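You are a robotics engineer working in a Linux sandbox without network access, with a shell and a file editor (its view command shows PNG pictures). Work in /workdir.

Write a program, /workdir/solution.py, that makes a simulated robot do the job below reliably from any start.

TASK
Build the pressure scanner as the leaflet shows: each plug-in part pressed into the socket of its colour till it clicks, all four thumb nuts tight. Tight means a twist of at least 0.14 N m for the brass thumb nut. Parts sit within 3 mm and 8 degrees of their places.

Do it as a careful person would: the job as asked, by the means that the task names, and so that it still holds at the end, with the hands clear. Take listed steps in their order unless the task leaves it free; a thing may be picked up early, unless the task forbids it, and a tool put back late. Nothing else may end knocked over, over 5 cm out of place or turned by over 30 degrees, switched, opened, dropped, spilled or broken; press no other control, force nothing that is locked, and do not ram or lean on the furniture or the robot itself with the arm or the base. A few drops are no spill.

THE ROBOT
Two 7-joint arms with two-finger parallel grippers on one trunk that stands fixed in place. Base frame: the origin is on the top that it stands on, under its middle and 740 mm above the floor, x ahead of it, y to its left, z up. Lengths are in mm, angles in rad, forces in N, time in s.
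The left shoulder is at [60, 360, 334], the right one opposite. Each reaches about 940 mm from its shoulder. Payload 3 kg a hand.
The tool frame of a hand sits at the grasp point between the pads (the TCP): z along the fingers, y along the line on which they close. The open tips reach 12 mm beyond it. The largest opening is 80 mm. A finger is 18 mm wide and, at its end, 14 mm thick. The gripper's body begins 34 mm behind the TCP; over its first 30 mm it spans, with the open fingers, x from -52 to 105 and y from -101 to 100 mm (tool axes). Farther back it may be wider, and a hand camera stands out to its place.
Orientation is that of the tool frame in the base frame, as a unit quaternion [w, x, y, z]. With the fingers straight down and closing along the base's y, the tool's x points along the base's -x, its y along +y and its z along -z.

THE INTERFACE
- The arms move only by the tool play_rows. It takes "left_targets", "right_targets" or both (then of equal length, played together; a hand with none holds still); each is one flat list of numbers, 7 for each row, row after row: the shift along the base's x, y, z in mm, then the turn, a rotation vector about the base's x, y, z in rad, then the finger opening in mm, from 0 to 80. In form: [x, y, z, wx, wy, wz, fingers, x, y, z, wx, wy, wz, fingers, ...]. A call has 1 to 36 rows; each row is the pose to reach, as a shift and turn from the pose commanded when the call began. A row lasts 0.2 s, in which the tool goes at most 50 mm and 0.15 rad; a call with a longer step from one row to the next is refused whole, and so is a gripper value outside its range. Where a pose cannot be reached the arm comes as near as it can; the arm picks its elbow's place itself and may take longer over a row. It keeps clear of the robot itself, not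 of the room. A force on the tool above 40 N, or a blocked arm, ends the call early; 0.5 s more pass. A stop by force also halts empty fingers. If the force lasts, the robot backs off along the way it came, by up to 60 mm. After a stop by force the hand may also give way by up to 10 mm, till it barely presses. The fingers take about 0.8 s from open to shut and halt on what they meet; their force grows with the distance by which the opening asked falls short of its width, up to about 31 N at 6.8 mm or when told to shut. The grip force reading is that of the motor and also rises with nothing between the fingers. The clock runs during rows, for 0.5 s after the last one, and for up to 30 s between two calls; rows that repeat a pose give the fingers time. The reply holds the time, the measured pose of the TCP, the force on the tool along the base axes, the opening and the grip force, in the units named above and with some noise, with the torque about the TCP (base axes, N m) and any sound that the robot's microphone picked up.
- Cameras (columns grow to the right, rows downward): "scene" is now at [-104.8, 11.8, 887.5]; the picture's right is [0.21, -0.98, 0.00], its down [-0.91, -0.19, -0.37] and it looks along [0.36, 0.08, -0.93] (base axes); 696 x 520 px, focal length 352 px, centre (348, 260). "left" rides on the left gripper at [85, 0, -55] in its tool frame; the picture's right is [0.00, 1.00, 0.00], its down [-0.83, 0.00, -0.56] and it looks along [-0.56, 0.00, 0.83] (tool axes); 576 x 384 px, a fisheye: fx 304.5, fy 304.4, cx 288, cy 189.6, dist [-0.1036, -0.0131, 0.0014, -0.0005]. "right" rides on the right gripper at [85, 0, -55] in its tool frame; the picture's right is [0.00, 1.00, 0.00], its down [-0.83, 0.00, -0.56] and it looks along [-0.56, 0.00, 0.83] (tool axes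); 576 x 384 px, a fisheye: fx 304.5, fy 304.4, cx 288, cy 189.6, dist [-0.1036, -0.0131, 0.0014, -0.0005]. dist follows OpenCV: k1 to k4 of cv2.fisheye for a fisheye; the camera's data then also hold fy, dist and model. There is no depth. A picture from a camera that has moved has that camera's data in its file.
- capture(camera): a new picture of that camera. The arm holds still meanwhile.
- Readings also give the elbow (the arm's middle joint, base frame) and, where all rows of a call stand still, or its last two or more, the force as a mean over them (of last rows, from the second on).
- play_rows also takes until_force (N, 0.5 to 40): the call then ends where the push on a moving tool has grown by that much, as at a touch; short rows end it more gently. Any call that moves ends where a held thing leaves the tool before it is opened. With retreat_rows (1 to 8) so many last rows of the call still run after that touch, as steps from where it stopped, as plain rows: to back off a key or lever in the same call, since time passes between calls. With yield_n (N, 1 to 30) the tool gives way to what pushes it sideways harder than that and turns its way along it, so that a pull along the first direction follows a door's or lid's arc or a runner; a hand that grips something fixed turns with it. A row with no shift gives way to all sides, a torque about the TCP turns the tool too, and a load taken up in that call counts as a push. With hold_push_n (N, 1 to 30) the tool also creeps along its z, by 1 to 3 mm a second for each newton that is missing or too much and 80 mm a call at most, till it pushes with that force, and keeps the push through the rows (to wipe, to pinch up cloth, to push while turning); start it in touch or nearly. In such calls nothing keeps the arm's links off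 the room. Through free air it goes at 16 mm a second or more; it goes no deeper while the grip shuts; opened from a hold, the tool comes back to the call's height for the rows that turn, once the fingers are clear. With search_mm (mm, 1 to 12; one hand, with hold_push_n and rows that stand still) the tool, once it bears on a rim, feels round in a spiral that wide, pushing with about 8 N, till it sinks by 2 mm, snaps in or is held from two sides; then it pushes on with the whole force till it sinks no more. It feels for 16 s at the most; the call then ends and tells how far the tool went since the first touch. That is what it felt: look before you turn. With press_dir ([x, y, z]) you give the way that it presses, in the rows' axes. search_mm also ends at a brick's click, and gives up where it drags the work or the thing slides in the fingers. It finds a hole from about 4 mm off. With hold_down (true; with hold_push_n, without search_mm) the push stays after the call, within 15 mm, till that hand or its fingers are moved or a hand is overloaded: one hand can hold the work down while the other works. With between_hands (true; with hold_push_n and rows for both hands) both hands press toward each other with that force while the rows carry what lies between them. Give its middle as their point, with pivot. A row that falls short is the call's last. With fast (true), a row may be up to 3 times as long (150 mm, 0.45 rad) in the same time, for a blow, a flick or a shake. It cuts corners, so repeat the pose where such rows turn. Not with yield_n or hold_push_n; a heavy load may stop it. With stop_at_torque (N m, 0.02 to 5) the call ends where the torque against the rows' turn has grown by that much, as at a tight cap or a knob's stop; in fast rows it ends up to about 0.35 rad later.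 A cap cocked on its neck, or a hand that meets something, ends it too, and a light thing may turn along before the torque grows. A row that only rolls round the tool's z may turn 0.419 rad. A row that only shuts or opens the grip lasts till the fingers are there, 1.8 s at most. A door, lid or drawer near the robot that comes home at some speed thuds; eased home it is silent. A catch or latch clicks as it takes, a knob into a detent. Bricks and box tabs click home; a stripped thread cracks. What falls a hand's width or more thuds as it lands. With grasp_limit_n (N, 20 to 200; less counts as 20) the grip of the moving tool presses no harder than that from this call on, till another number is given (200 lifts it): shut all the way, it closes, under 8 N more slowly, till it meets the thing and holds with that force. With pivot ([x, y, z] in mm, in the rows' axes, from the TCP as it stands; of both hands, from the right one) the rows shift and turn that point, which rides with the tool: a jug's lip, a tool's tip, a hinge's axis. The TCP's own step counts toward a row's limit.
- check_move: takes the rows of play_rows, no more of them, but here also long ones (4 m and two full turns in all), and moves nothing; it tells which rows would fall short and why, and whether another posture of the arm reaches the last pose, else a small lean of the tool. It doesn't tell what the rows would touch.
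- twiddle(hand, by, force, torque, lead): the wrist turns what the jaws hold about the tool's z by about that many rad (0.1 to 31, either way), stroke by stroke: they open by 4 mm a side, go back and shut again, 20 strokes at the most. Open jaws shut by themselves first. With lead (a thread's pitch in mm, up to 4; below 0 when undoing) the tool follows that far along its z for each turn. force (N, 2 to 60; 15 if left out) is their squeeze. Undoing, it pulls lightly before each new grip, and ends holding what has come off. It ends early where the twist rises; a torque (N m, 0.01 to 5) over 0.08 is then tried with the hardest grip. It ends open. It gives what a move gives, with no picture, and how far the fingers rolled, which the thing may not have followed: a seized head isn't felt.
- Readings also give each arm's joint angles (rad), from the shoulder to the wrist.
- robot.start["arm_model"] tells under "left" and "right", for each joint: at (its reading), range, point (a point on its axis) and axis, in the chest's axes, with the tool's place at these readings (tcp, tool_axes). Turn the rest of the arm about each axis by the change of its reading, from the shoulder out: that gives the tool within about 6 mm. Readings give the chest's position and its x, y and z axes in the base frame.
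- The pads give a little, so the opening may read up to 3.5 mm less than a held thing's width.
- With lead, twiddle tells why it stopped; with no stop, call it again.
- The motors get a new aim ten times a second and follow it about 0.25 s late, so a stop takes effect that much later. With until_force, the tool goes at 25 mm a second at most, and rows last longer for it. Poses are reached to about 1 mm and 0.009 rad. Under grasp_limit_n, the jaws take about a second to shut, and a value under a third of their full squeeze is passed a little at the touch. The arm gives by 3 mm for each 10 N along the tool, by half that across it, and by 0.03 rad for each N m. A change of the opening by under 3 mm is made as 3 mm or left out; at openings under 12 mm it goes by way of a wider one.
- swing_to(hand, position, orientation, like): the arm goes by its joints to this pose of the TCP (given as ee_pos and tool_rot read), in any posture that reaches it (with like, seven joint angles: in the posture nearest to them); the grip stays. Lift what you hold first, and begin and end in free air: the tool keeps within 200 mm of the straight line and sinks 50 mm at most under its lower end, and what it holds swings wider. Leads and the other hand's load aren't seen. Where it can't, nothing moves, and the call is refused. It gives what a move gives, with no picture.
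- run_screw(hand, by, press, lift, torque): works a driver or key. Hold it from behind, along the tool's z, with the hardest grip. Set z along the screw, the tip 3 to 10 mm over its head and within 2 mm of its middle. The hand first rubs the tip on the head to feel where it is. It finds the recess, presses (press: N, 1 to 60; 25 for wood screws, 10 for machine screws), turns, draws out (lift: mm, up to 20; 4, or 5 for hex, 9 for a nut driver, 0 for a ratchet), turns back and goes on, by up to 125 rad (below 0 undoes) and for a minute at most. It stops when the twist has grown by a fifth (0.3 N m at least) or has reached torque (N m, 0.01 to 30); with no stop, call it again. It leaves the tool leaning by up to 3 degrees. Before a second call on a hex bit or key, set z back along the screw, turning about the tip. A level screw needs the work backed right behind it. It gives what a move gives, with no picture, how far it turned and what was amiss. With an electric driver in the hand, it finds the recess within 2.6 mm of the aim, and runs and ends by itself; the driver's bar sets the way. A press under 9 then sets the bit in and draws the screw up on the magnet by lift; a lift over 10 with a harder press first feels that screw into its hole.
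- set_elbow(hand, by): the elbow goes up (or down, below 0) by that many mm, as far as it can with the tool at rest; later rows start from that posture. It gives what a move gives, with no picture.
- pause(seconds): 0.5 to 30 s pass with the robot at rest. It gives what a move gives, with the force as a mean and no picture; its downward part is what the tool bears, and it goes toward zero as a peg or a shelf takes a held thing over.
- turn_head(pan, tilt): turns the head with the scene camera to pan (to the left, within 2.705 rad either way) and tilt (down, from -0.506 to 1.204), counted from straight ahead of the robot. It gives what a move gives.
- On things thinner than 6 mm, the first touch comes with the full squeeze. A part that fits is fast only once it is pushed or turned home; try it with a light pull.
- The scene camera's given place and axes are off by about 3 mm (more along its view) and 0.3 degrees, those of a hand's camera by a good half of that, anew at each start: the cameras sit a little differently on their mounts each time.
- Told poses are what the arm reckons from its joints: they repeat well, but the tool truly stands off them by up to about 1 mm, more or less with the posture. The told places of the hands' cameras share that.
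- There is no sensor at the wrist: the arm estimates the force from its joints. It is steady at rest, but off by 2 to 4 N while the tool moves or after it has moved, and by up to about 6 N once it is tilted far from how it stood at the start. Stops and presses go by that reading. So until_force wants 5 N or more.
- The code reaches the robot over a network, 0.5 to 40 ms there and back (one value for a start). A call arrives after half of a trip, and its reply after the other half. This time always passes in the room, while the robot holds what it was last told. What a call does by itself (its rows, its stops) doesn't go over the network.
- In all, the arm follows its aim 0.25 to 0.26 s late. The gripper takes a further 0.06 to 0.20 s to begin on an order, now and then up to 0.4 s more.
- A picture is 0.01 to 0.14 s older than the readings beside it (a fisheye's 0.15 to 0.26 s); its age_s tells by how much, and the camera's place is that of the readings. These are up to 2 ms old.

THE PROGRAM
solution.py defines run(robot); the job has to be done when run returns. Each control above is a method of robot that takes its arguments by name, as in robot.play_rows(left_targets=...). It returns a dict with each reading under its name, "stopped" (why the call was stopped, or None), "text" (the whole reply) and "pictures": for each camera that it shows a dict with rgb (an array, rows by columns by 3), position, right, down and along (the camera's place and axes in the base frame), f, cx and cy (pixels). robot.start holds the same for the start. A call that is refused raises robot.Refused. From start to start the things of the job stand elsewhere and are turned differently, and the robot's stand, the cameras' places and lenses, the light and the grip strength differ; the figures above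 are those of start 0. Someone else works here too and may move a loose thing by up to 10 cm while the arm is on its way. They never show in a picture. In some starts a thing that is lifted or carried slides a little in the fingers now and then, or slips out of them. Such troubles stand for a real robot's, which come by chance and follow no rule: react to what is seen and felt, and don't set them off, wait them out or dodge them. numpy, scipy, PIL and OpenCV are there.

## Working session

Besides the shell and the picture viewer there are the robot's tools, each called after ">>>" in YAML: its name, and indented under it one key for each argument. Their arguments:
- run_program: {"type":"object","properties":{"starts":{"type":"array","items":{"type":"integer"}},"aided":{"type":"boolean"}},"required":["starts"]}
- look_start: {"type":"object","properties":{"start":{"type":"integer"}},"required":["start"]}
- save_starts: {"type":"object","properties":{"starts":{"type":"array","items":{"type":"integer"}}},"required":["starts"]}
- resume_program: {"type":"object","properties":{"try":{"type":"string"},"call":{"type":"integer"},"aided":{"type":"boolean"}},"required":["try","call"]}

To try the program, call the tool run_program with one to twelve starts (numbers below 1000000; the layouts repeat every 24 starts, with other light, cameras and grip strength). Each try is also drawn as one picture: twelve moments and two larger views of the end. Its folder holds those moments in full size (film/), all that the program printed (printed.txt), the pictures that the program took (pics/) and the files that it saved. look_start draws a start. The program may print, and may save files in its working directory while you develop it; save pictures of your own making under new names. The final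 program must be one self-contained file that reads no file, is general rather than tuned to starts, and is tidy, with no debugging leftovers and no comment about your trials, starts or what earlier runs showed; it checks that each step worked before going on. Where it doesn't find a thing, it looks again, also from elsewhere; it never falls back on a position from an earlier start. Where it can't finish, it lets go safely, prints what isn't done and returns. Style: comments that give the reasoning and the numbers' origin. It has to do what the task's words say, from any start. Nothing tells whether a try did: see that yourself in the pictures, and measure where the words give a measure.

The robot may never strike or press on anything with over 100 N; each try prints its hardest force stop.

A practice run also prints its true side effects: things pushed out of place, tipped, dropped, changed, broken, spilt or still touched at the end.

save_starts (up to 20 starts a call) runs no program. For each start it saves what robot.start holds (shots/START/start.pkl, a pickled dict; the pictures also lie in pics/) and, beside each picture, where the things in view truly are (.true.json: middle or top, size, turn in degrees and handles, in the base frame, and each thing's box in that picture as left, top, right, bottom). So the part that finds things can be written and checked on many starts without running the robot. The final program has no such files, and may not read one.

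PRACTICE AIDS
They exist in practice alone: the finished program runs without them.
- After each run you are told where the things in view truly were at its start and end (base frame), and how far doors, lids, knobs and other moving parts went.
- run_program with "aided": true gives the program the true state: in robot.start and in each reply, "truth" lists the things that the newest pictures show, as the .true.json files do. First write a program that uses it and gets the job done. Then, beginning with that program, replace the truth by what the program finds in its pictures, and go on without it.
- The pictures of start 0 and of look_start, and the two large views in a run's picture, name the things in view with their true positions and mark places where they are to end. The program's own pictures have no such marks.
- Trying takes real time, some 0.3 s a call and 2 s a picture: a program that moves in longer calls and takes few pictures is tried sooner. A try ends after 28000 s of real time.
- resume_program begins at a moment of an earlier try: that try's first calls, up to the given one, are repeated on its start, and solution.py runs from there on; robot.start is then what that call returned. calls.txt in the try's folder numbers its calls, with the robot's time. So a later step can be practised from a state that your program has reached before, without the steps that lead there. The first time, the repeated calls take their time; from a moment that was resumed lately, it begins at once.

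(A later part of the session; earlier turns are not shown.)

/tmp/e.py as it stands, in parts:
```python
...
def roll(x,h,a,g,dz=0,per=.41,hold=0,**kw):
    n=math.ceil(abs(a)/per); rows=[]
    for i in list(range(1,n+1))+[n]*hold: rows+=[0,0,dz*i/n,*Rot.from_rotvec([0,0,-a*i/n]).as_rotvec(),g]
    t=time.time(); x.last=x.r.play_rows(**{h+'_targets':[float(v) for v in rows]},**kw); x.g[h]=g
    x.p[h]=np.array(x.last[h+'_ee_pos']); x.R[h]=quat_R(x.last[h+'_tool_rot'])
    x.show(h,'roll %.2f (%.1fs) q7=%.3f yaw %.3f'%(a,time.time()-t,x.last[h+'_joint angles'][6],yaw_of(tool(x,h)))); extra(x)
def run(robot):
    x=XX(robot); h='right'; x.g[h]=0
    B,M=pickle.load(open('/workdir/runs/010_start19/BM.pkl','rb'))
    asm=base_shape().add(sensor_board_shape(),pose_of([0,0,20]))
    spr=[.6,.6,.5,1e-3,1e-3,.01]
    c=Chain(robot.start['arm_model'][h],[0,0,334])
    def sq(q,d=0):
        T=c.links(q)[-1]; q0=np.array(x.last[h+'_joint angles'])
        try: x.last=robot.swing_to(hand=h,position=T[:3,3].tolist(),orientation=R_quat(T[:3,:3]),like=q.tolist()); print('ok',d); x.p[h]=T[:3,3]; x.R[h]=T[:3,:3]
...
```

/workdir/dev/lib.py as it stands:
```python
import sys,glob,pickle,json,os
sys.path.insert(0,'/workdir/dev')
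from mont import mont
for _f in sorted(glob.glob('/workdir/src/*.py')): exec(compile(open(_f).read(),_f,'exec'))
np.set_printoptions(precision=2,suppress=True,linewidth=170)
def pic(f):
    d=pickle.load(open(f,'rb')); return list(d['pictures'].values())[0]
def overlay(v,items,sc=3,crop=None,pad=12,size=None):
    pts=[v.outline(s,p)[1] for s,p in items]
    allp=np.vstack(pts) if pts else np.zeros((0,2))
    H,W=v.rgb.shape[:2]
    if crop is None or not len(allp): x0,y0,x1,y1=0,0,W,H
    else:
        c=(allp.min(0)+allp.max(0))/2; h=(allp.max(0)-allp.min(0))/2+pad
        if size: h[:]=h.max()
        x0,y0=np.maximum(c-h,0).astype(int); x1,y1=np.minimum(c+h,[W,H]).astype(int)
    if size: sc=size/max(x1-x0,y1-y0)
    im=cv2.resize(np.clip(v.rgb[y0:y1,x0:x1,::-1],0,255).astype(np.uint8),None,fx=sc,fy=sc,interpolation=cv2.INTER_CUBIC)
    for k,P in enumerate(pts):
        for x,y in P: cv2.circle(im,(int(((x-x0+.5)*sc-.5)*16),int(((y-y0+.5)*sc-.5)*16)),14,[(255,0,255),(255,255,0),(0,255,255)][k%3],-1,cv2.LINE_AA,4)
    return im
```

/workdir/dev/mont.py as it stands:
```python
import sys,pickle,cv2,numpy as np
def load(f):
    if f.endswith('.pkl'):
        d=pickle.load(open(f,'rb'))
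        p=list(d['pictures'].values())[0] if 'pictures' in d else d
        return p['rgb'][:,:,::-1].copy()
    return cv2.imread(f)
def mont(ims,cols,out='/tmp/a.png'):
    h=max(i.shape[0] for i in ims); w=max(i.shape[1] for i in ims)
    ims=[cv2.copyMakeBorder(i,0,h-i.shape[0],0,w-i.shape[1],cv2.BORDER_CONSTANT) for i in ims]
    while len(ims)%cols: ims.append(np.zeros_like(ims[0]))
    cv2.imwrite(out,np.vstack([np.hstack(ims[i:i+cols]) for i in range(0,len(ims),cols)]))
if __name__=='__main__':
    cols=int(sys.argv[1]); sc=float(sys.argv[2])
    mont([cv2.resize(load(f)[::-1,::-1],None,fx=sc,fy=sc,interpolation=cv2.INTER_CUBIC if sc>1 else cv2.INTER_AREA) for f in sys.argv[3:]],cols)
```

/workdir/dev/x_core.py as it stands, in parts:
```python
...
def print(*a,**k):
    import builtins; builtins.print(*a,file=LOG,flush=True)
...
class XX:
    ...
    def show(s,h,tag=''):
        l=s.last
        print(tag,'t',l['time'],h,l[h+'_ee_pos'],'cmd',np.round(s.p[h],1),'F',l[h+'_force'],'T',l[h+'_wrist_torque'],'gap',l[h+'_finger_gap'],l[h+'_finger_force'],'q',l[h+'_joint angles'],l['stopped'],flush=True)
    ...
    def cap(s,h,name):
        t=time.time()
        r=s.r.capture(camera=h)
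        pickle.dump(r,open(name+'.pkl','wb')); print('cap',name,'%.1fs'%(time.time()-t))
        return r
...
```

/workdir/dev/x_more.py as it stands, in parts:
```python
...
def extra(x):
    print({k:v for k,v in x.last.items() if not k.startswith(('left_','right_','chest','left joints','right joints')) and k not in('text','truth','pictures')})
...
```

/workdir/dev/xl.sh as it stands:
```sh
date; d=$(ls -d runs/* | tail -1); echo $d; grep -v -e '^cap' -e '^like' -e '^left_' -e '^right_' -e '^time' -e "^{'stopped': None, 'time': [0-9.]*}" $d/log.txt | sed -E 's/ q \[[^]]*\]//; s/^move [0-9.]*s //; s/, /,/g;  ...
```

```bash
cd /workdir && sh dev/xl.sh | sed -E 's/ cmd \[[^]]*\]//'
```

```text
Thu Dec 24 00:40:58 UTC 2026
runs/018_start19
ok 3
ok 3
ok 2
ok 1
swing 2.2s t 192.4 [281.4,96.6,100.8] F [-0.5,-2.1,-0.2] T [0.09,0.05,-0.05] gap 11.1 37.5
inhand [ 0.  0. 18.] [ 1.655  0.083 18.209] [-0.001 -0.005  0.   ] 0.745246633374953
base [286.817  35.098   1.176] -91.23404931367116 0.38098688166677835
t 194.4 [280.1,98.8,77.5] F [0.1,0.5,0.8] T [-0.15,0.07,-0.24] gap 11.1 37.1
t 195.6 [280.3,98.8,73.1] F [0.3,-0.5,1.2] T [-0.05,0.08,-0.17] gap 11.1 36.9 stopped in row 3 (right hand): TOUCH
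seat [280.249  99.001  41.376]
t 201.1 [281.3,97.3,42.1] F [0.4,0.1,1.2] T [0.02,0.13,-0.15] gap 11.1 37.3 stopped in row 4 (right hand): it sank and bears again,or is held from two sides; the commanded pose is now the measured one
{'stopped': 'stopped in row 4 (right hand): it sank and bears again,or is held from two sides; the commanded pose is now the measured one','time': 201.1,'the tool went since the first touch': [0.6,-1.9,-30.8],'stopped in row 4 (right hand)': 'it sank and bears again,or is held from two sides; the co
t 202.5 [281.3,97.3,42.1] F [0.1,-1.0,0.0] T [0.04,0.04,-0.16] gap 20.1 0.1
t 203.8 [281.0,96.6,96.6] F [0.2,-0.5,-1.2] T [0.02,-0.07,-0.18] gap 20.1 0.0
t 205.1 [281.1,96.9,96.7] F [0.1,-0.3,-1.0] T [0.01,-0.07,-0.16] gap 80.0 0.2
swing 3.2s t 209.9 [371.1,198.3,95.1] F [-0.1,-2.4,-0.7] T [0.36,-0.18,-0.14] gap 80.0 0.0
logger [372.405 203.252  13.685] 79.25252074288645 0.7342724483387131
t 211.9 [371.4,198.7,54.3] F [0.3,-0.5,0.7] T [0.05,0.05,-0.12] gap 27.8 0.0
t 213.4 [371.4,198.5,29.7] F [1.1,0.7,0.7] T [-0.12,0.14,-0.08] gap 27.8 0.0
t 214.3 [371.6,198.3,29.6] F [-0.1,-0.6,-1.3] T [-0.04,-0.01,-0.11] gap 19.3 37.4
t 215.8 [371.0,198.2,114.5] F [0.6,-1.2,-3.4] T [0.07,0.2,-0.11] gap 19.3 37.1
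swing 6.7s t 220.6 [223.1,40.5,118.7] F [1.3,0.1,-1.7] T [0.0,0.25,-0.11] gap 19.3 36.6
inhand [ 5.105 -0.152 15.887] [ 4.787  0.03  16.171] [0.005 0.003 0.   ] 0.6964917676541998
base [286.762  34.4     1.216] -90.98368511239374 0.4514185866458552
t 222.4 [303.0,38.8,109.5] F [-0.6,-0.4,-2.0] T [-0.07,-0.04,-0.13] gap 19.3 37.2
t 223.9 [303.0,38.9,76.8] F [1.0,-0.3,-0.1] T [0.01,0.06,-0.14] gap 19.3 36.9
t 226.3 [303.6,38.9,58.6] F [-0.1,-0.3,0.4] T [-0.14,-0.17,-0.17] gap 19.3 36.9 stopped in row 7 (right hand): TOUCH
seat [302.916  38.795  59.42 ]
t 227.8 [303.0,39.0,58.6] F [1.1,-0.7,-0.7] T [0.02,0.01,-0.16] gap 26.2 0.0
t 229.1 [303.3,38.9,78.9] F [-2.4,-1.7,-2.9] T [0.1,-0.18,-0.17] gap 26.2 0.2
t 230.6 [302.4,39.0,148.7] F [1.3,-0.4,-1.5] T [0.03,0.1,-0.08] gap 79.6 0.0
swing 2.4s t 233.8 [394.2,4.8,83.4] F [-1.8,-0.8,0.2] T [0.02,-0.1,-0.12] gap 79.6 0.0
nut0 [393.872   4.997  -0.053] -0.0023809772422920183 0.7094417449387407
t 235.8 [394.3,5.0,43.1] F [-0.6,-1.2,-0.6] T [0.17,-0.1,-0.05] gap 25.5 0.0
t 237.3 [394.0,5.3,18.5] F [0.4,0.2,0.1] T [0.04,-0.04,-0.04] gap 25.5 0.1
t 238.3 [394.1,5.3,18.5] F [0.5,0.2,0.3] T [0.03,-0.03,-0.04] gap 16.3 36.7
t 239.8 [394.2,5.1,103.3] F [-0.3,-0.6,-2.2] T [0.11,-0.02,-0.22] gap 16.3 36.7
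swing 2.0s t 240.9 [328.6,96.0,113.6] F [-0.2,0.0,-2.0] T [-0.06,0.02,-0.12] gap 16.3 37.2
inhand [ 0.228 -0.303 18.553] [ 0.113  0.021 18.578] [-0.     0.003 -0.   ] 0.616105068502187
base [286.825  35.373   0.619] -91.15665107369985 0.5780275809705704
t 243.2 [328.4,96.6,76.6] F [-0.3,-1.7,0.9] T [0.1,0.02,-0.09] gap 16.3 37.0
t 244.4 [328.3,96.8,73.4] F [0.1,1.4,-0.2] T [-0.2,0.05,-0.12] gap 16.3 36.8 stopped in row 3 (right hand): TOUCH
seat [328.122  96.536  63.198]
t 247.9 [329.2,95.2,67.9] F [-1.5,-0.7,-0.3] T [0.1,-0.15,-0.15] gap 16.3 36.9 stopped in row 4 (right hand): it sank and bears again,or is held from two sides; the commanded pose is now the measured one
{'stopped': 'stopped in row 4 (right hand): it sank and bears again,or is held from two sides; the commanded pose is now the measured one','time': 247.9,'the tool went since the first touch': [0.9,-1.6,-5.3],'stopped in row 4 (right hand)': 'it sank and bears again,or is held from two sides; the com
-3.64774 2.07694
roll 0.68 (2.7s) q7=1.738 yaw 2.439 t 249.5 [329.2,95.4,67.8] F [-0.7,-3.0,6.1] T [0.01,-0.08,-0.08] gap 16.3 36.7
roll 0.00 (2.0s) q7=1.737 yaw 2.439 t 250.9 [329.0,95.3,65.6] F [-0.2,-0.5,0.1] T [0.01,-0.17,-0.08] gap 23.2 0.1
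roll -5.13 (2.1s) q7=-2.775 yaw 1.294 t 254.0 [329.2,95.1,65.3] F [0.2,-1.4,-1.3] T [0.09,-0.04,-0.07] gap 23.2 0.1
roll 0.00 (2.4s) q7=-2.773 yaw 1.294 t 255.3 [329.2,95.2,65.6] F [0.0,-2.1,-0.9] T [0.18,-0.03,-0.07] gap 16.9 36.7
roll 4.60 (9.2s) q7=1.276 yaw 2.975 t 259.1 [329.2,95.2,65.4] F [0.1,-3.9,4.2] T [0.09,0.1,-0.1] gap 16.9 37.1
roll 0.00 (2.4s) q7=1.276 yaw 2.975 t 260.4 [329.2,95.0,63.2] F [-0.3,-0.8,0.9] T [0.03,-0.03,-0.12] gap 22.9 0.0
roll -4.67 (2.5s) q7=-2.838 yaw 1.371 t 263.4 [328.6,95.2,63.5] F [-0.6,-1.2,-1.6] T [0.1,-0.03,-0.15] gap 22.9 0.1
roll 0.00 (1.7s) q7=-2.834 yaw 1.365 t 264.3 [329.3,95.2,63.5] F [1.8,-1.3,-1.0] T [0.13,0.13,-0.14] gap 16.6 36.9
roll 4.66 (10.0s) q7=1.269 yaw 2.987 t 268.6 [329.4,95.2,63.1] F [-0.9,-1.7,5.2] T [-0.04,0.0,-0.18] gap 16.6 36.6
roll 0.00 (3.0s) q7=1.269 yaw 2.989 t 270.4 [329.1,94.7,60.4] F [-0.5,-0.4,1.2] T [0.01,0.0,-0.08] gap 22.6 0.1
roll -4.67 (2.3s) q7=-2.834 yaw 1.378 t 273.3 [329.0,95.2,61.2] F [-0.7,-0.7,-1.6] T [0.09,-0.04,-0.11] gap 22.6 0.0
roll 0.00 (1.8s) q7=-2.826 yaw 1.367 t 274.3 [329.3,95.1,61.0] F [0.8,-1.1,-0.3] T [0.12,0.06,-0.09] gap 16.5 37.4
roll 4.65 (12.7s) q7=1.255 yaw 2.997 t 278.0 [328.8,95.3,60.6] F [-1.5,-0.9,4.7] T [-0.02,0.05,-0.08] gap 16.1 37.3
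roll 0.00 (1.8s) q7=1.255 yaw 2.997 t 279.4 [329.1,95.1,58.4] F [-0.4,0.0,-0.3] T [0.02,0.07,-0.1] gap 22.9 0.0
roll -4.65 (1.8s) q7=-2.833 yaw 1.371 t 282.4 [329.6,95.1,58.7] F [-1.3,-0.2,-1.0] T [-0.08,-0.01,-0.17] gap 22.9 0.1
roll 0.00 (1.4s) q7=-2.831 yaw 1.371 t 283.4 [329.5,95.0,58.6] F [-1.9,-0.5,-0.8] T [-0.07,-0.08,-0.15] gap 16.2 36.6
roll 4.66 (16.7s) q7=1.257 yaw 2.997 t 287.7 [329.6,95.0,58.3] F [-0.2,-2.5,5.1] T [-0.11,-0.03,-0.15] gap 16.2 37.2
roll 0.00 (5.7s) q7=1.255 yaw 2.997 t 289.5 [329.2,95.1,57.5] F [0.5,-1.6,2.7] T [-0.07,0.07,-0.12] gap 23.4 0.5
roll -4.65 (10.2s) q7=-2.824 yaw 1.371 t 292.4 [329.9,95.4,57.0] F [-0.1,1.8,2.0] T [0.02,0.07,-0.18] gap 23.1 0.1
roll 0.00 (3.1s) q7=-2.819 yaw 1.367 t 293.4 [329.2,95.4,57.3] F [0.2,-0.5,1.8] T [0.11,0.17,-0.12] gap 16.2 37.0
roll 4.65 (5.5s) q7=-2.428 yaw 0.934 t 294.5 [329.4,95.4,57.2] F [0.3,2.3,-0.2] T [-0.01,0.0,-0.14] gap 16.1 37.0 stopped in row 3 (right hand): the torque grew by the amount asked; the commanded pose is now the measured one
{'stopped': 'stopped in row 3 (right hand): the torque grew by the amount asked; the commanded pose is now the measured one','time': 294.5,'stopped in row 3 (right hand)': 'the torque grew by the amount asked; the commanded pose is now the measured one'}
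roll 0.05 (7.7s) q7=-2.384 yaw 0.884 t 296.4 [329.4,95.4,57.2] F [0.7,-1.8,0.5] T [0.06,0.12,-0.17] gap 16.1 36.9
roll 0.05 (5.8s) q7=-2.335 yaw 0.832 t 297.8 [329.4,95.3,57.2] F [-0.7,-0.8,-1.3] T [0.0,-0.02,-0.16] gap 16.1 36.9
roll 0.05 (5.8s) q7=-2.290 yaw 0.780 t 299.1 [329.5,95.3,57.2] F [0.1,-2.2,-1.1] T [0.19,0.08,-0.15] gap 16.1 37.3
roll 0.05 (5.7s) q7=-2.246 yaw 0.730 t 300.4 [329.5,95.3,57.2] F [0.1,-1.5,-0.3] T [0.1,0.09,-0.15] gap 16.1 37.3
roll 0.05 (5.2s) q7=-2.201 yaw 0.683 t 301.7 [329.5,95.3,57.2] F [-0.9,0.0,-1.0] T [0.04,-0.11,-0.06] gap 16.1 36.9
roll 0.05 (4.9s) q7=-2.155 yaw 0.632 t 303.1 [329.5,95.3,57.2] F [0.5,-2.6,-0.9] T [0.19,-0.05,-0.06] gap 16.1 36.5
roll 0.00 (6.7s) q7=-2.154 yaw 0.630 t 305.1 [329.5,95.2,57.4] F [-0.3,-1.4,0.4] T [0.1,-0.11,-0.13] gap 23.1 0.1
```

```bash
cd /workdir && grep -n "247.9" runs/018_start19/calls.txt; python3 - <<'E'
s=open('/tmp/e.py').read()
s=s[:s.index("def run(robot)")]+'''
def tru(x,h):
    r=x.cap(h,'n%d'%x.n); x.n+=1
    print([(t['name'][:7],t['centre'],t['yaw']) for t in r['truth'] if t['name']=='scanner base' or ('nut' in t['name'] and t['centre'][2]>20)])
def run(robot):
    x=XX(robot); h='right'; x.g[h]=0
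    lo,hi=robot.start['arm_model'][h]['range'][6]
    q7=lambda:x.last[h+'_joint angles'][6]
    for k in range(12):
        a=(hi-.3-q7())*1.1
        roll(x,h,a,0,dz=-a*.127,stop_at_torque=.2)
        if x.last['stopped']: break
        roll(x,h,1e-4,23); roll(x,h,(lo+.3-q7())*1.1,23); roll(x,h,1e-4,0)
    tru(x,h)
    for k in range(6):
        roll(x,h,.08,0,per=.04,hold=3); tru(x,h)
    roll(x,h,1e-4,23); tru(x,h)
'''
open('/tmp/e.py','w').write(s)
E
cat src/*.py dev/x_core.py dev/x_more.py /tmp/e.py > solution.py
```

```text
173:173 247.9 s play_rows
```

>>> resume_program:
  try: "018_start19"
  call: 173
  aided: true

```text
start 19: the program ran to its end; ended at 327 s after 44 calls; force stops 0; side effects: none; picture: runs/019_start19/film.png
truly, at the start (base frame, mm): scanner base middle [288.0, 34.0, 28.0], turned -91.0 degrees; sensor board middle [255.0, 213.0, 22.0], turned 96.0 degrees; logger board middle [372.0, 203.0, 20.0], turned 79.0 degrees; steel spacer middle [414.0, -57.0, 10.0], turned -115.0 degrees; steel spacer middle [190.0, 36.0, 10.0], turned -154.0 degrees; steel spacer middle [436.0, -115.0, 10.0], turned -54.0 degrees; steel spacer middle [172.0, -180.0, 10.0], turned 8.0 degrees; red pressure sensor middle [354.0, -295.0, 12.0], turned -139.0 degrees; yellow pressure sensor middle [447.0, 1.0, 12.0], turned 107.0 degrees; blue pressure sensor middle [164.0, 93.0, 12.0], turned 136.0 degrees; white pressure sensor middle [66.0, -97.0, 12.0], turned 133.0 degrees; controller module middle [378.0, -387.0, 8.0], turned 78.0 degrees; terminal block middle [421.0, -340.0, 10.0], turned -177.0 degrees; brass thumb nut middle [100.0, 150.0, 6.0], turned 92.0 degrees; brass thumb nut middle [349.0, 315.0, 6.0],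 turned 72.0 degrees; brass thumb nut middle [477.0, -275.0, 6.0], turned 87.0 degrees
truly, at the end (base frame, mm): scanner base middle [287.0, 34.0, 28.0], turned -91.0 degrees; sensor board middle [286.0, 35.0, 29.0], turned -91.0 degrees; logger board middle [303.0, 35.0, 49.0], turned -91.0 degrees; steel spacer middle [326.0, -28.0, 33.0], turned -115.0 degrees; steel spacer middle [328.0, 96.0, 33.0], turned -156.0 degrees; steel spacer middle [278.0, -28.0, 33.0], turned -58.0 degrees; steel spacer middle [279.0, 96.0, 33.0], turned 8.0 degrees; red pressure sensor middle [354.0, -295.0, 12.0], turned -139.0 degrees; yellow pressure sensor middle [254.0, 51.0, 37.0], turned 89.0 degrees; blue pressure sensor middle [254.0, 19.0, 37.0], turned 89.0 degrees; white pressure sensor middle [66.0, -97.0, 12.0], turned 133.0 degrees; controller module middle [378.0, -387.0, 8.0], turned 78.0 degrees; terminal block middle [421.0, -340.0, 10.0], turned -177.0 degrees; brass thumb nut middle [100.0, 150.0, 6.0], turned 92.0 degrees; brass thumb nut middle [349.0, 315.0, 6.0], turned 72.0 degrees; brass thumb nut middle [477.0, -275.0, 6.0], turned 87.0 degrees
```

```bash
cd /workdir && sh dev/xl.sh | sed -E 's/ cmd \[[^]]*\]//'
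```

```text
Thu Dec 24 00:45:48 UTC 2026
runs/019_start19
roll 0.71 (2.0s) q7=1.752 yaw 2.411 t 252.5 [328.6,95.4,66.9] F [-0.1,4.9,-2.1] T [-0.06,-0.12,-0.15] gap 16.1 36.6
roll 0.00 (1.8s) q7=1.747 yaw 2.420 t 253.9 [328.9,94.4,66.9] F [-1.2,1.5,-1.2] T [-0.14,-0.24,-0.14] gap 22.9 0.0
roll -5.60 (2.8s) q7=-3.187 yaw 1.749 t 257.2 [328.8,94.3,66.7] F [0.0,-2.9,-1.3] T [0.21,0.03,-0.17] gap 22.9 0.0
roll 0.00 (1.6s) q7=-3.178 yaw 1.736 t 258.5 [329.1,94.5,66.8] F [0.6,-0.3,-1.0] T [0.06,-0.09,-0.21] gap 16.1 37.1
roll 5.45 (9.5s) q7=1.628 yaw 2.568 t 262.6 [329.3,94.7,66.5] F [4.3,1.8,-1.1] T [-0.04,0.11,-0.13] gap 16.1 37.0
roll 0.00 (1.0s) q7=1.618 yaw 2.568 t 263.6 [328.2,94.6,66.3] F [0.3,-0.8,-0.5] T [0.09,0.04,-0.14] gap 22.9 0.0
roll -5.46 (1.9s) q7=-3.190 yaw 1.758 t 266.9 [328.2,94.4,65.8] F [-0.5,-0.1,-0.8] T [-0.05,0.07,-0.15] gap 22.9 0.1
roll 0.00 (1.5s) q7=-3.189 yaw 1.755 t 268.0 [328.7,94.6,65.9] F [2.0,-0.1,-0.6] T [0.03,0.07,-0.12] gap 16.1 37.2
roll 5.46 (9.2s) q7=1.628 yaw 2.564 t 271.3 [328.8,94.7,65.7] F [3.0,-2.9,-1.4] T [0.41,-0.06,-0.04] gap 16.1 36.6
roll 0.00 (1.0s) q7=1.625 yaw 2.570 t 272.3 [328.5,94.9,65.8] F [-1.4,-1.9,-0.8] T [0.29,-0.17,-0.07] gap 22.9 0.0
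roll -5.47 (2.1s) q7=-3.201 yaw 1.761 t 275.7 [328.7,94.4,65.5] F [-1.2,1.1,0.0] T [-0.17,-0.09,-0.09] gap 22.9 0.1
roll 0.00 (1.2s) q7=-3.201 yaw 1.761 t 276.7 [328.6,94.4,65.3] F [-1.0,1.1,-0.1] T [-0.18,-0.04,-0.06] gap 16.1 37.0
roll 5.48 (7.7s) q7=1.635 yaw 2.555 t 280.0 [328.9,94.7,65.1] F [2.3,-0.1,-0.8] T [0.02,0.15,-0.16] gap 16.1 36.7
roll 0.00 (1.0s) q7=1.630 yaw 2.566 t 280.9 [328.2,94.7,65.0] F [-0.4,-0.3,-0.6] T [0.01,0.07,-0.18] gap 22.9 0.1
roll -5.48 (1.8s) q7=-3.192 yaw 1.763 t 284.2 [328.4,94.9,64.6] F [0.5,-1.2,-1.3] T [0.08,0.07,-0.16] gap 22.9 0.1
roll 0.00 (2.9s) q7=-3.182 yaw 1.752 t 285.9 [328.6,94.6,64.7] F [3.1,0.0,-0.6] T [-0.02,0.06,-0.17] gap 16.1 37.2
roll 5.45 (11.3s) q7=1.620 yaw 2.582 t 290.0 [328.7,94.7,64.4] F [5.2,-0.4,-2.7] T [0.07,0.19,-0.14] gap 16.1 36.7
roll 0.00 (1.2s) q7=1.611 yaw 2.585 t 291.0 [327.7,95.0,64.3] F [1.2,-1.9,-1.8] T [0.18,0.16,-0.15] gap 22.9 0.1
roll -5.45 (2.7s) q7=-3.194 yaw 1.768 t 294.3 [327.7,95.5,64.2] F [-0.4,-0.3,-0.6] T [0.1,0.01,-0.12] gap 22.9 0.0
roll 0.00 (2.3s) q7=-3.183 yaw 1.755 t 295.4 [328.4,95.2,63.7] F [0.7,-0.8,0.0] T [0.14,-0.09,-0.07] gap 16.1 36.8
roll 5.46 (10.6s) q7=1.616 yaw 2.582 t 298.8 [328.4,95.1,63.3] F [5.5,-0.3,-0.3] T [0.07,0.03,-0.08] gap 16.1 36.7
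roll 0.00 (2.2s) q7=1.618 yaw 2.582 t 300.2 [328.0,95.1,63.1] F [0.5,-1.9,-0.7] T [0.11,0.02,-0.09] gap 22.9 0.1
roll -5.46 (2.9s) q7=-3.199 yaw 1.766 t 303.5 [328.4,95.1,63.6] F [-0.5,-0.1,-1.1] T [-0.02,-0.11,-0.11] gap 22.9 0.0
roll 0.00 (2.1s) q7=-3.192 yaw 1.761 t 304.4 [328.3,95.3,63.6] F [0.9,-0.8,-0.1] T [0.13,-0.09,-0.08] gap 16.1 37.0
roll 5.47 (11.6s) q7=1.621 yaw 2.576 t 307.8 [328.3,95.3,63.2] F [-0.4,0.1,1.5] T [-0.04,-0.09,-0.07] gap 16.1 38.0
roll 0.00 (1.5s) q7=1.621 yaw 2.578 t 309.2 [328.1,95.1,62.8] F [-0.5,-0.6,-1.1] T [0.04,0.01,-0.07] gap 22.9 0.1
roll -5.47 (2.1s) q7=-3.197 yaw 1.766 t 312.5 [328.3,94.9,62.9] F [-1.1,0.4,-0.5] T [-0.08,-0.15,-0.14] gap 22.9 0.0
roll 0.00 (1.9s) q7=-3.194 yaw 1.763 t 313.4 [328.2,95.0,62.8] F [1.6,-0.7,-1.1] T [0.04,-0.09,-0.09] gap 16.1 37.5
roll 5.47 (8.2s) q7=0.799 yaw -2.761 t 316.5 [328.0,95.2,62.7] F [-0.7,-1.5,0.4] T [0.09,-0.12,-0.27] gap 16.1 36.8 stopped in row 13 (right hand): the torque grew by the amount asked; the commanded pose is now the measured one
{'stopped': 'stopped in row 13 (right hand): the torque grew by the amount asked; the commanded pose is now the measured one','time': 316.5,'stopped in row 13 (right hand)': 'the torque grew by the amount asked; the commanded pose is now the measured one'}
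[('scanner',[287.0,34.0,28.0],-91.0),('brass t',[327.0,96.0,51.0],-92.0)]
roll 0.08 (4.9s) q7=0.862 yaw -2.828 t 318.1 [328.0,95.3,62.7] F [0.9,0.0,-0.2] T [0.05,0.0,-0.02] gap 16.1 36.9
[('scanner',[287.0,34.0,28.0],-91.0),('brass t',[327.0,96.0,51.0],-93.0)]
roll 0.08 (4.3s) q7=0.932 yaw -2.909 t 319.6 [328.0,95.3,62.7] F [0.8,1.1,-0.8] T [0.2,-0.16,0.05] gap 16.1 36.7
[('scanner',[287.0,34.0,28.0],-91.0),('brass t',[328.0,96.0,51.0],-97.0)]
roll 0.08 (3.7s) q7=1.004 yaw -2.989 t 321.2 [328.0,95.3,62.6] F [0.2,0.3,0.0] T [-0.22,0.03,0.05] gap 16.1 37.2
[('scanner',[287.0,34.0,28.0],-91.0),('brass t',[328.0,96.0,51.0],-101.0)]
roll 0.08 (4.0s) q7=1.068 yaw -3.066 t 322.8 [327.9,95.3,62.6] F [2.4,1.2,-0.8] T [-0.11,0.12,0.0] gap 16.1 36.9
[('scanner',[287.0,34.0,28.0],-91.0),('brass t',[328.0,96.0,51.0],-104.0)]
roll 0.08 (3.4s) q7=1.141 yaw 3.136 t 324.3 [328.0,95.4,62.6] F [-1.5,-2.7,2.3] T [-0.18,0.0,-0.06] gap 16.2 37.1
[('scanner',[287.0,34.0,28.0],-91.0),('brass t',[328.0,96.0,51.0],-108.0)]
roll 0.08 (3.0s) q7=1.206 yaw 3.056 t 325.9 [327.8,95.4,62.6] F [-4.1,-2.5,1.6] T [-0.17,-0.02,-0.13] gap 16.5 37.1
[('scanner',[287.0,34.0,28.0],-91.0),('brass t',[328.0,96.0,51.0],-108.0)]
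roll 0.00 (2.7s) q7=1.213 yaw 3.048 t 327.3 [328.1,95.2,62.5] F [-0.4,-1.7,0.0] T [0.0,-0.05,-0.3] gap 22.5 0.1
[('scanner',[287.0,34.0,28.0],-91.0),('brass t',[328.0,96.0,51.0],-108.0)]
```

```bash
cd /workdir && grep "313.4" runs/019_start19/calls.txt; python3 - <<'E'
s=open('/tmp/e.py').read()
s=s[:s.index("def run(robot)")]+'''
def run(robot):
    x=XX(robot); h='right'; x.g[h]=0
    roll(x,h,2.8,0,dz=-.2,stop_at_torque=.2); tru(x,h)
    roll(x,h,1e-4,23); roll(x,h,-2.8,23); roll(x,h,1e-4,0)
    for tq in (.08,.12,.16,.2,.25,.3,.35,.4,.5,.6):
        roll(x,h,1.6 if tq<.2 else .5,0,per=.05,stop_at_torque=tq); print(tq); tru(x,h)
        roll(x,h,1e-4,23); roll(x,h,-.3,23); roll(x,h,1e-4,0)
    roll(x,h,1e-4,23); tru(x,h)
    for tq in (.2,.3,.4):
        t=time.time(); x.last=robot.twiddle(hand=h,by=.5,force=15,torque=tq,lead=.8); x.show(h,'twiddle %.0f'%(time.time()-t)); extra(x); tru(x,h)
'''
open('/tmp/e.py','w').write(s)
E
cat src/*.py dev/x_core.py dev/x_more.py /tmp/e.py > solution.py
```

```text
201 313.4 s play_rows
```

>>> resume_program:
  try: "019_start19"
  call: 201
  aided: true

```text
start 19: the program ran to its end; ended at 396 s after 63 calls; force stops 0; side effects: sc upper is still touched; picture: runs/020_start19/film.png
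truly, at the start (base frame, mm): scanner base middle [288.0, 34.0, 28.0], turned -91.0 degrees; sensor board middle [255.0, 213.0, 22.0], turned 96.0 degrees; logger board middle [372.0, 203.0, 20.0], turned 79.0 degrees; steel spacer middle [414.0, -57.0, 10.0], turned -115.0 degrees; steel spacer middle [190.0, 36.0, 10.0], turned -154.0 degrees; steel spacer middle [436.0, -115.0, 10.0], turned -54.0 degrees; steel spacer middle [172.0, -180.0, 10.0], turned 8.0 degrees; red pressure sensor middle [354.0, -295.0, 12.0], turned -139.0 degrees; yellow pressure sensor middle [447.0, 1.0, 12.0], turned 107.0 degrees; blue pressure sensor middle [164.0, 93.0, 12.0], turned 136.0 degrees; white pressure sensor middle [66.0, -97.0, 12.0], turned 133.0 degrees; controller module middle [378.0, -387.0, 8.0], turned 78.0 degrees; terminal block middle [421.0, -340.0, 10.0], turned -177.0 degrees; brass thumb nut middle [100.0, 150.0, 6.0], turned 92.0 degrees; brass thumb nut middle [349.0, 315.0, 6.0], turned 72.0 degrees; brass thumb nut middle [477.0, -275.0, 6.0], turned 87.0 degrees
truly, at the end (base frame, mm): scanner base middle [287.0, 34.0, 28.0], turned -91.0 degrees; sensor board middle [287.0, 35.0, 29.0], turned -91.0 degrees; logger board middle [303.0, 35.0, 49.0], turned -91.0 degrees; steel spacer middle [326.0, -28.0, 33.0], turned -115.0 degrees; steel spacer middle [329.0, 96.0, 33.0], turned -156.0 degrees; steel spacer middle [280.0, 96.0, 33.0], turned 7.0 degrees; yellow pressure sensor middle [255.0, 51.0, 37.0], turned 88.0 degrees; blue pressure sensor middle [254.0, 19.0, 37.0], turned 89.0 degrees; white pressure sensor middle [66.0, -97.0, 12.0], turned 133.0 degrees; brass thumb nut middle [100.0, 150.0, 6.0], turned 92.0 degrees; brass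 thumb nut middle [349.0, 315.0, 6.0], turned 72.0 degrees; brass thumb nut middle [328.0, 96.0, 51.0], turned -109.0 degrees; leaflet middle [610.0, -6.0, 133.0], turned -95.0 degrees; tail fin middle [285.0, 663.0, 40.0], turned -90.0 degrees; fan pod middle [235.0, 665.0, 32.0], turned -90.0 degrees; winglet middle [330.0, 662.0, 30.0], turned -90.0 degrees
```

```bash
cd /workdir && sh dev/xl.sh | sed -E 's/ cmd \[[^]]*\]//; s/\(right hand\): the torque grew.*//' | grep -v -e "^roll 0.00" -e "^{'stopped': 'stopped in"
```

```text
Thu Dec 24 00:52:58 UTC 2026
runs/020_start19
roll 2.80 (8.1s) q7=-0.682 yaw -1.043 t 315.3 [328.3,95.1,62.6] F [0.6,-0.5,-0.9] T [0.05,0.12,-0.12] gap 16.1 37.0
[('scanner',[287.0,34.0,28.0],-91.0),('brass t',[328.0,96.0,51.0],8.0)]
roll -2.80 (1.7s) q7=-3.194 yaw 1.771 t 318.2 [328.0,95.4,63.0] F [0.1,-0.3,0.0] T [-0.09,-0.02,-0.13] gap 22.9 0.1
roll 1.60 (14.3s) q7=-2.087 yaw 0.557 t 325.0 [328.5,95.4,63.0] F [0.7,-1.4,0.2] T [0.01,-0.05,-0.2] gap 16.8 36.8 stopped in row 26 
0.08
[('scanner',[287.0,34.0,28.0],-91.0),('brass t',[328.0,96.0,51.0],-61.0)]
roll -0.30 (0.8s) q7=-2.363 yaw 0.863 t 327.3 [328.7,95.0,62.8] F [-1.2,-1.4,-1.4] T [0.08,-0.14,-0.17] gap 22.8 0.0
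roll 1.60 (4.0s) q7=-2.258 yaw 0.747 t 329.5 [328.5,95.1,63.1] F [-0.1,-0.9,-0.2] T [-0.04,-0.11,-0.15] gap 15.8 36.6 stopped in row 3 
0.12
[('scanner',[287.0,34.0,28.0],-91.0),('brass t',[328.0,95.0,51.0],-67.0)]
roll -0.30 (0.7s) q7=-2.534 yaw 1.052 t 331.7 [328.7,94.6,62.8] F [0.0,-1.5,-0.7] T [0.11,-0.08,-0.2] gap 22.8 0.0
roll 1.60 (2.9s) q7=-2.487 yaw 0.999 t 333.6 [328.6,94.6,63.1] F [0.2,-0.3,-0.5] T [0.16,0.11,-0.23] gap 16.3 37.3 stopped in row 3 
0.16
[('scanner',[287.0,34.0,28.0],-91.0),('brass t',[328.0,95.0,51.0],-66.0)]
roll -0.30 (0.7s) q7=-2.770 yaw 1.305 t 335.8 [328.5,94.6,63.1] F [0.5,-1.5,-0.6] T [0.05,0.12,-0.17] gap 23.4 0.1
roll 0.50 (7.4s) q7=-2.525 yaw 1.040 t 339.5 [328.6,94.5,63.1] F [-0.2,-1.3,-0.3] T [0.11,0.06,-0.36] gap 16.6 37.3 stopped in row 6 
0.2
[('scanner',[287.0,34.0,28.0],-91.0),('brass t',[328.0,95.0,51.0],-82.0)]
roll -0.30 (0.7s) q7=-2.808 yaw 1.350 t 341.1 [327.9,95.0,63.1] F [0.1,-1.4,-1.2] T [0.2,-0.06,-0.17] gap 22.6 0.0
roll 0.50 (9.5s) q7=-2.519 yaw 1.031 t 345.0 [328.3,94.8,63.1] F [-1.5,-0.9,-0.5] T [0.12,0.02,-0.18] gap 15.8 37.0 stopped in row 8 
0.25
[('scanner',[287.0,34.0,28.0],-91.0),('brass t',[328.0,95.0,51.0],-97.0)]
roll -0.30 (0.7s) q7=-2.801 yaw 1.337 t 347.1 [328.8,94.8,63.1] F [0.5,-0.3,-0.3] T [-0.11,0.0,-0.08] gap 22.6 0.0
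roll 0.50 (10.4s) q7=-2.346 yaw 0.841 t 351.8 [328.7,94.9,63.0] F [-0.7,-1.7,-0.1] T [-0.02,-0.15,0.1] gap 15.9 36.9
0.3
[('scanner',[287.0,34.0,28.0],-91.0),('brass t',[328.0,95.0,51.0],-105.0)]
roll -0.30 (0.6s) q7=-2.616 yaw 1.141 t 353.5 [328.4,95.2,63.2] F [-1.6,-0.5,0.1] T [-0.1,-0.12,-0.22] gap 22.9 0.0
roll 0.50 (5.3s) q7=-2.382 yaw 0.880 t 356.4 [328.9,94.8,63.1] F [-0.2,-0.6,-0.5] T [-0.07,0.07,-0.11] gap 15.8 37.2 stopped in row 7 
0.35
[('scanner',[287.0,34.0,28.0],-91.0),('brass t',[328.0,95.0,51.0],-105.0)]
roll -0.30 (0.7s) q7=-2.662 yaw 1.189 t 358.1 [328.2,94.8,63.1] F [-0.8,-0.8,-0.6] T [0.16,-0.13,-0.14] gap 22.8 0.1
roll 0.50 (6.3s) q7=-2.344 yaw 0.834 t 361.5 [328.6,94.7,63.0] F [0.0,0.1,-0.5] T [-0.07,0.0,-0.12] gap 15.9 37.0 stopped in row 8 
0.4
[('scanner',[287.0,34.0,28.0],-91.0),('brass t',[328.0,96.0,51.0],-106.0)]
roll -0.30 (0.6s) q7=-2.623 yaw 1.143 t 363.7 [328.1,94.8,63.2] F [0.0,-0.4,-1.0] T [0.14,0.0,-0.17] gap 22.9 0.0
roll 0.50 (9.1s) q7=-2.169 yaw 0.641 t 367.9 [328.6,95.0,62.9] F [0.8,0.3,0.4] T [0.06,0.18,0.09] gap 16.5 36.7
0.5
[('scanner',[287.0,34.0,28.0],-91.0),('brass t',[328.0,96.0,51.0],-107.0)]
roll -0.30 (0.7s) q7=-2.436 yaw 0.938 t 369.6 [328.3,94.9,63.1] F [-0.7,-0.6,-1.8] T [-0.05,-0.02,-0.11] gap 22.5 0.0
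roll 0.50 (9.0s) q7=-1.990 yaw 0.436 t 374.1 [329.3,95.2,63.1] F [0.0,-1.0,-0.2] T [-0.09,0.02,0.04] gap 16.8 36.6
0.6
[('scanner',[287.0,34.0,28.0],-91.0),('brass t',[328.0,96.0,51.0],-109.0)]
roll -0.30 (0.7s) q7=-2.258 yaw 0.738 t 375.8 [328.6,95.3,63.1] F [0.2,-0.2,-1.1] T [-0.01,0.0,-0.16] gap 22.8 0.1
[('scanner',[287.0,34.0,28.0],-91.0),('brass t',[328.0,96.0,51.0],-109.0)]
twiddle 11 t 383.9 [329.1,94.9,63.1] F [0.2,-1.6,-0.2] T [0.0,0.02,-0.19] gap 26.6 0.0
{'stopped': None,'time': 383.9,'fingers rolled': 0.506,'strokes': 1}
[('scanner',[287.0,34.0,28.0],-91.0),('brass t',[328.0,96.0,51.0],-109.0)]
twiddle 9 t 389.9 [329.7,95.1,63.1] F [-0.8,-1.4,-0.8] T [0.02,0.01,-0.11] gap 27.0 0.0
{'stopped': None,'time': 389.9,'fingers rolled': 0.506,'strokes': 1}
[('scanner',[287.0,34.0,28.0],-91.0),('brass t',[328.0,96.0,51.0],-109.0)]
twiddle 16 t 395.9 [329.4,94.7,63.3] F [0.5,2.1,-0.8] T [-0.19,0.05,-0.14] gap 27.9 0.1
{'stopped': None,'time': 395.9,'fingers rolled': 0.506,'strokes': 1}
[('scanner',[287.0,34.0,28.0],-91.0),('brass t',[328.0,96.0,51.0],-109.0)]
```

```bash
cd /workdir && cat > /tmp/t.py <<'E'
exec(open('/workdir/dev/lib.py').read())
ims=[]
for f in ['runs/011_start19/sp1_hover.pkl','runs/010_start19/calright0.pkl']:
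    im=pic(f)['rgb'][:,:,::-1]
    for x0 in (110,366): ims.append(cv2.resize(im[250:370,x0:x0+100],None,fx=4,fy=4,interpolation=cv2.INTER_CUBIC))
for s in (3,7):
    im=pickle.load(open(f'shots/{s}/start.pkl','rb'))['pictures']['right']['rgb'][:,:,::-1]
    for x0 in (110,366): ims.append(cv2.resize(im[250:370,x0:x0+100],None,fx=4,fy=4,interpolation=cv2.INTER_CUBIC))
mont(ims,4)
E
python3 /tmp/t.py; cat dev/ba.py; ls runs/004_start2 runs/006_start2 runs/007_start19 | tr '\n' ' '
```

```text
exec(open('/workdir/dev/lib.py').read())
from scipy.optimize import least_squares
def base(p):
    s=Shape(2.0)
    s.block((0,0),(p['L'],p['W']),p['top']-1,p['top'],None,step=6,weight=.5)
    for x in(-1,1):
        for y in (p['y1'],p['y1']-48):
            s.cylinder((x*62,y),p['r'],22,52,None)
            s.cylinder((x*62,y),p['rs'],13,p['st'],None,ends='a')
    for x in(-62,0,62): s.cylinder((x,p['y3']),p['rs'],13,p['st'],None,ends='a')
    return s
def ba(make,P,views,pose,cal,mount=np.eye(4),tilt=1e-5):
    keys=list(P); x=np.r_[np.zeros(12),[P[k] for k in keys]]
    for span in (8,5,3,2,2,1.5,1.5):
        def setup(x):
            for v in views: v.pose=v.told@nudged(mount,x[6:12])
            return make(dict(zip(keys,x[12:]))),nudged(pose,x[:6])
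        s,T=setup(x); M=[]
        for v in views:
            e=s.edges; eye=v.eye_in(T); allp=e[:,:3]+e[:,12:13]*unit(np.cross(e[:,3:6],eye-e[:,:3]))
            pts,px,n,w=v.outline(s,T); idx=np.array([np.argmin(np.abs(allp-q).sum(1)) for q in pts])
            o,su=v.find_edges(px,n,span); M.append((idx,px+o[:,None]*n,n,np.sqrt(w*su)))
        ne=len(s.edges); E0=s.edges.copy(); dE=[]
        for i in range(len(keys)):
            for h in (1e-3,-1e-3):
                y=x.copy(); y[12+i]+=h; e=setup(y)[0].edges
                if len(e)==ne: break
            dE.append((e-E0)/h)
        x0=x.copy()
        def res(x):
            for v in views: v.pose=v.told@nudged(mount,x[6:12])
            T=nudged(pose,x[:6]); E=E0+sum(d*(a-b) for d,a,b in zip(dE,x[12:],x0[12:])); r=[]
            for v,(idx,tg,n,w) in zip(views,M):
                e=E[idx]; p=e[:,:3]+e[:,12:13]*unit(np.cross(e[:,3:6],v.eye_in(T)-e[:,:3]))
                r.append(((v.project(placed(T,p))-tg)*n).sum(1)*w)
            return np.concatenate(r+[x[3:5]/tilt*.01,x[6:9]/(4 if cal else 1e-4),x[9:12]/(.006 if cal else 1e-6),(x[12:]-[P[k] for k in keys])*(10 if span>3 else .3)])
        x=least_squares(res,x,loss='soft_l1' if span>2 else 'cauchy',f_scale=span*.25,x_scale='jac',max_nfev=15).x
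    s,T=setup(x)
    print('pose',T[:3,3],np.degrees(yaw_of(T)).round(2),T[:3,2],'mount',x[6:9],np.degrees(x[9:12]),'med',np.median(np.abs(res(x))).round(3))
    print({k:round(float(a),2) for k,a in zip(keys,x[12:])})
    return s,T,nudged(mount,x[6:12])
if __name__=='__main__':
    P=dict(L=150,W=104,top=12,y1=40,r=2.5,rs=4.7,st=20,y3=-42)
    V=[View(pic(f'runs/006_start2/baseR{k}.pkl'),gap=80) for k in range(13)]
    s,T,mR=ba(base,P,V,level_pose([280,-84,0],-math.pi/2),True)
    for v in V:
        t,sh=refine(s,T,[v],[3,3,3,1e-5,1e-5,.05]); print(t[:3,3]-T[:3,3],np.degrees(yaw_of(t)-yaw_of(T)).round(2),round(sh,2))
    V2=[View(pic(f'runs/006_start2/baseL{k}.pkl'),gap=80) for k in range(6)]
    s2,T2,mL=ba(base,P,V2,level_pose([280,-84,0],-math.pi/2),True)
    pickle.dump((mL,mR),open('/tmp/mounts.pkl','wb'))
    mont([overlay(V[k],[(s,T)],2.6,True) for k in (0,1,5,12)],2)
runs/004_start2: base_0.pkl base_top.pkl calls.txt ctl0.pkl film film.png leaf0.pkl leaf1.pkl leaf2.pkl leaf3.pkl leaf4.pkl leaf5.pkl log_top.pkl pics printed.txt red0.pkl red1.pkl red2.pkl sen_top.pkl solution.py term0.pkl term1.pkl yel0.pkl yel2.pkl  runs/006_start2: baseL0.pkl baseL1.pkl baseL2.pkl baseL3.pkl baseL4.pkl baseL5.pkl baseR0.pkl baseR1.pkl baseR10.pkl baseR11.pkl baseR12.pkl baseR2.pkl baseR3.pkl baseR4.pkl baseR5.pkl baseR6.pkl baseR7.pkl baseR8.pkl baseR9.pkl calls.txt ctlR0.pkl ctlR1.pkl ctlR2.pkl film film.png grip0.pkl grip1.pkl grip2.pkl grip3.pkl gripstate0.pkl gripstate1.pkl gripstate2.pkl gripstate3.pkl half.pkl log.txt logL0.pkl logL1.pkl logL2.pkl logL3.pkl pics printed.txt senL0.pkl senL1.pkl senL2.pkl senL3.pkl shut.pkl solution.py spacerR0.pkl spacerR1.pkl spacerR2.pkl whiteR0.pkl whiteR1.pkl whiteR2.pkl  runs/007_start19: calls.txt film film.png lag0.pkl lag1.pkl lag2.pkl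 lag3.pkl lag4.pkl lag5.pkl lag6.pkl lag7.pkl lag8.pkl log.txt pics printed.txt solution.py 
```

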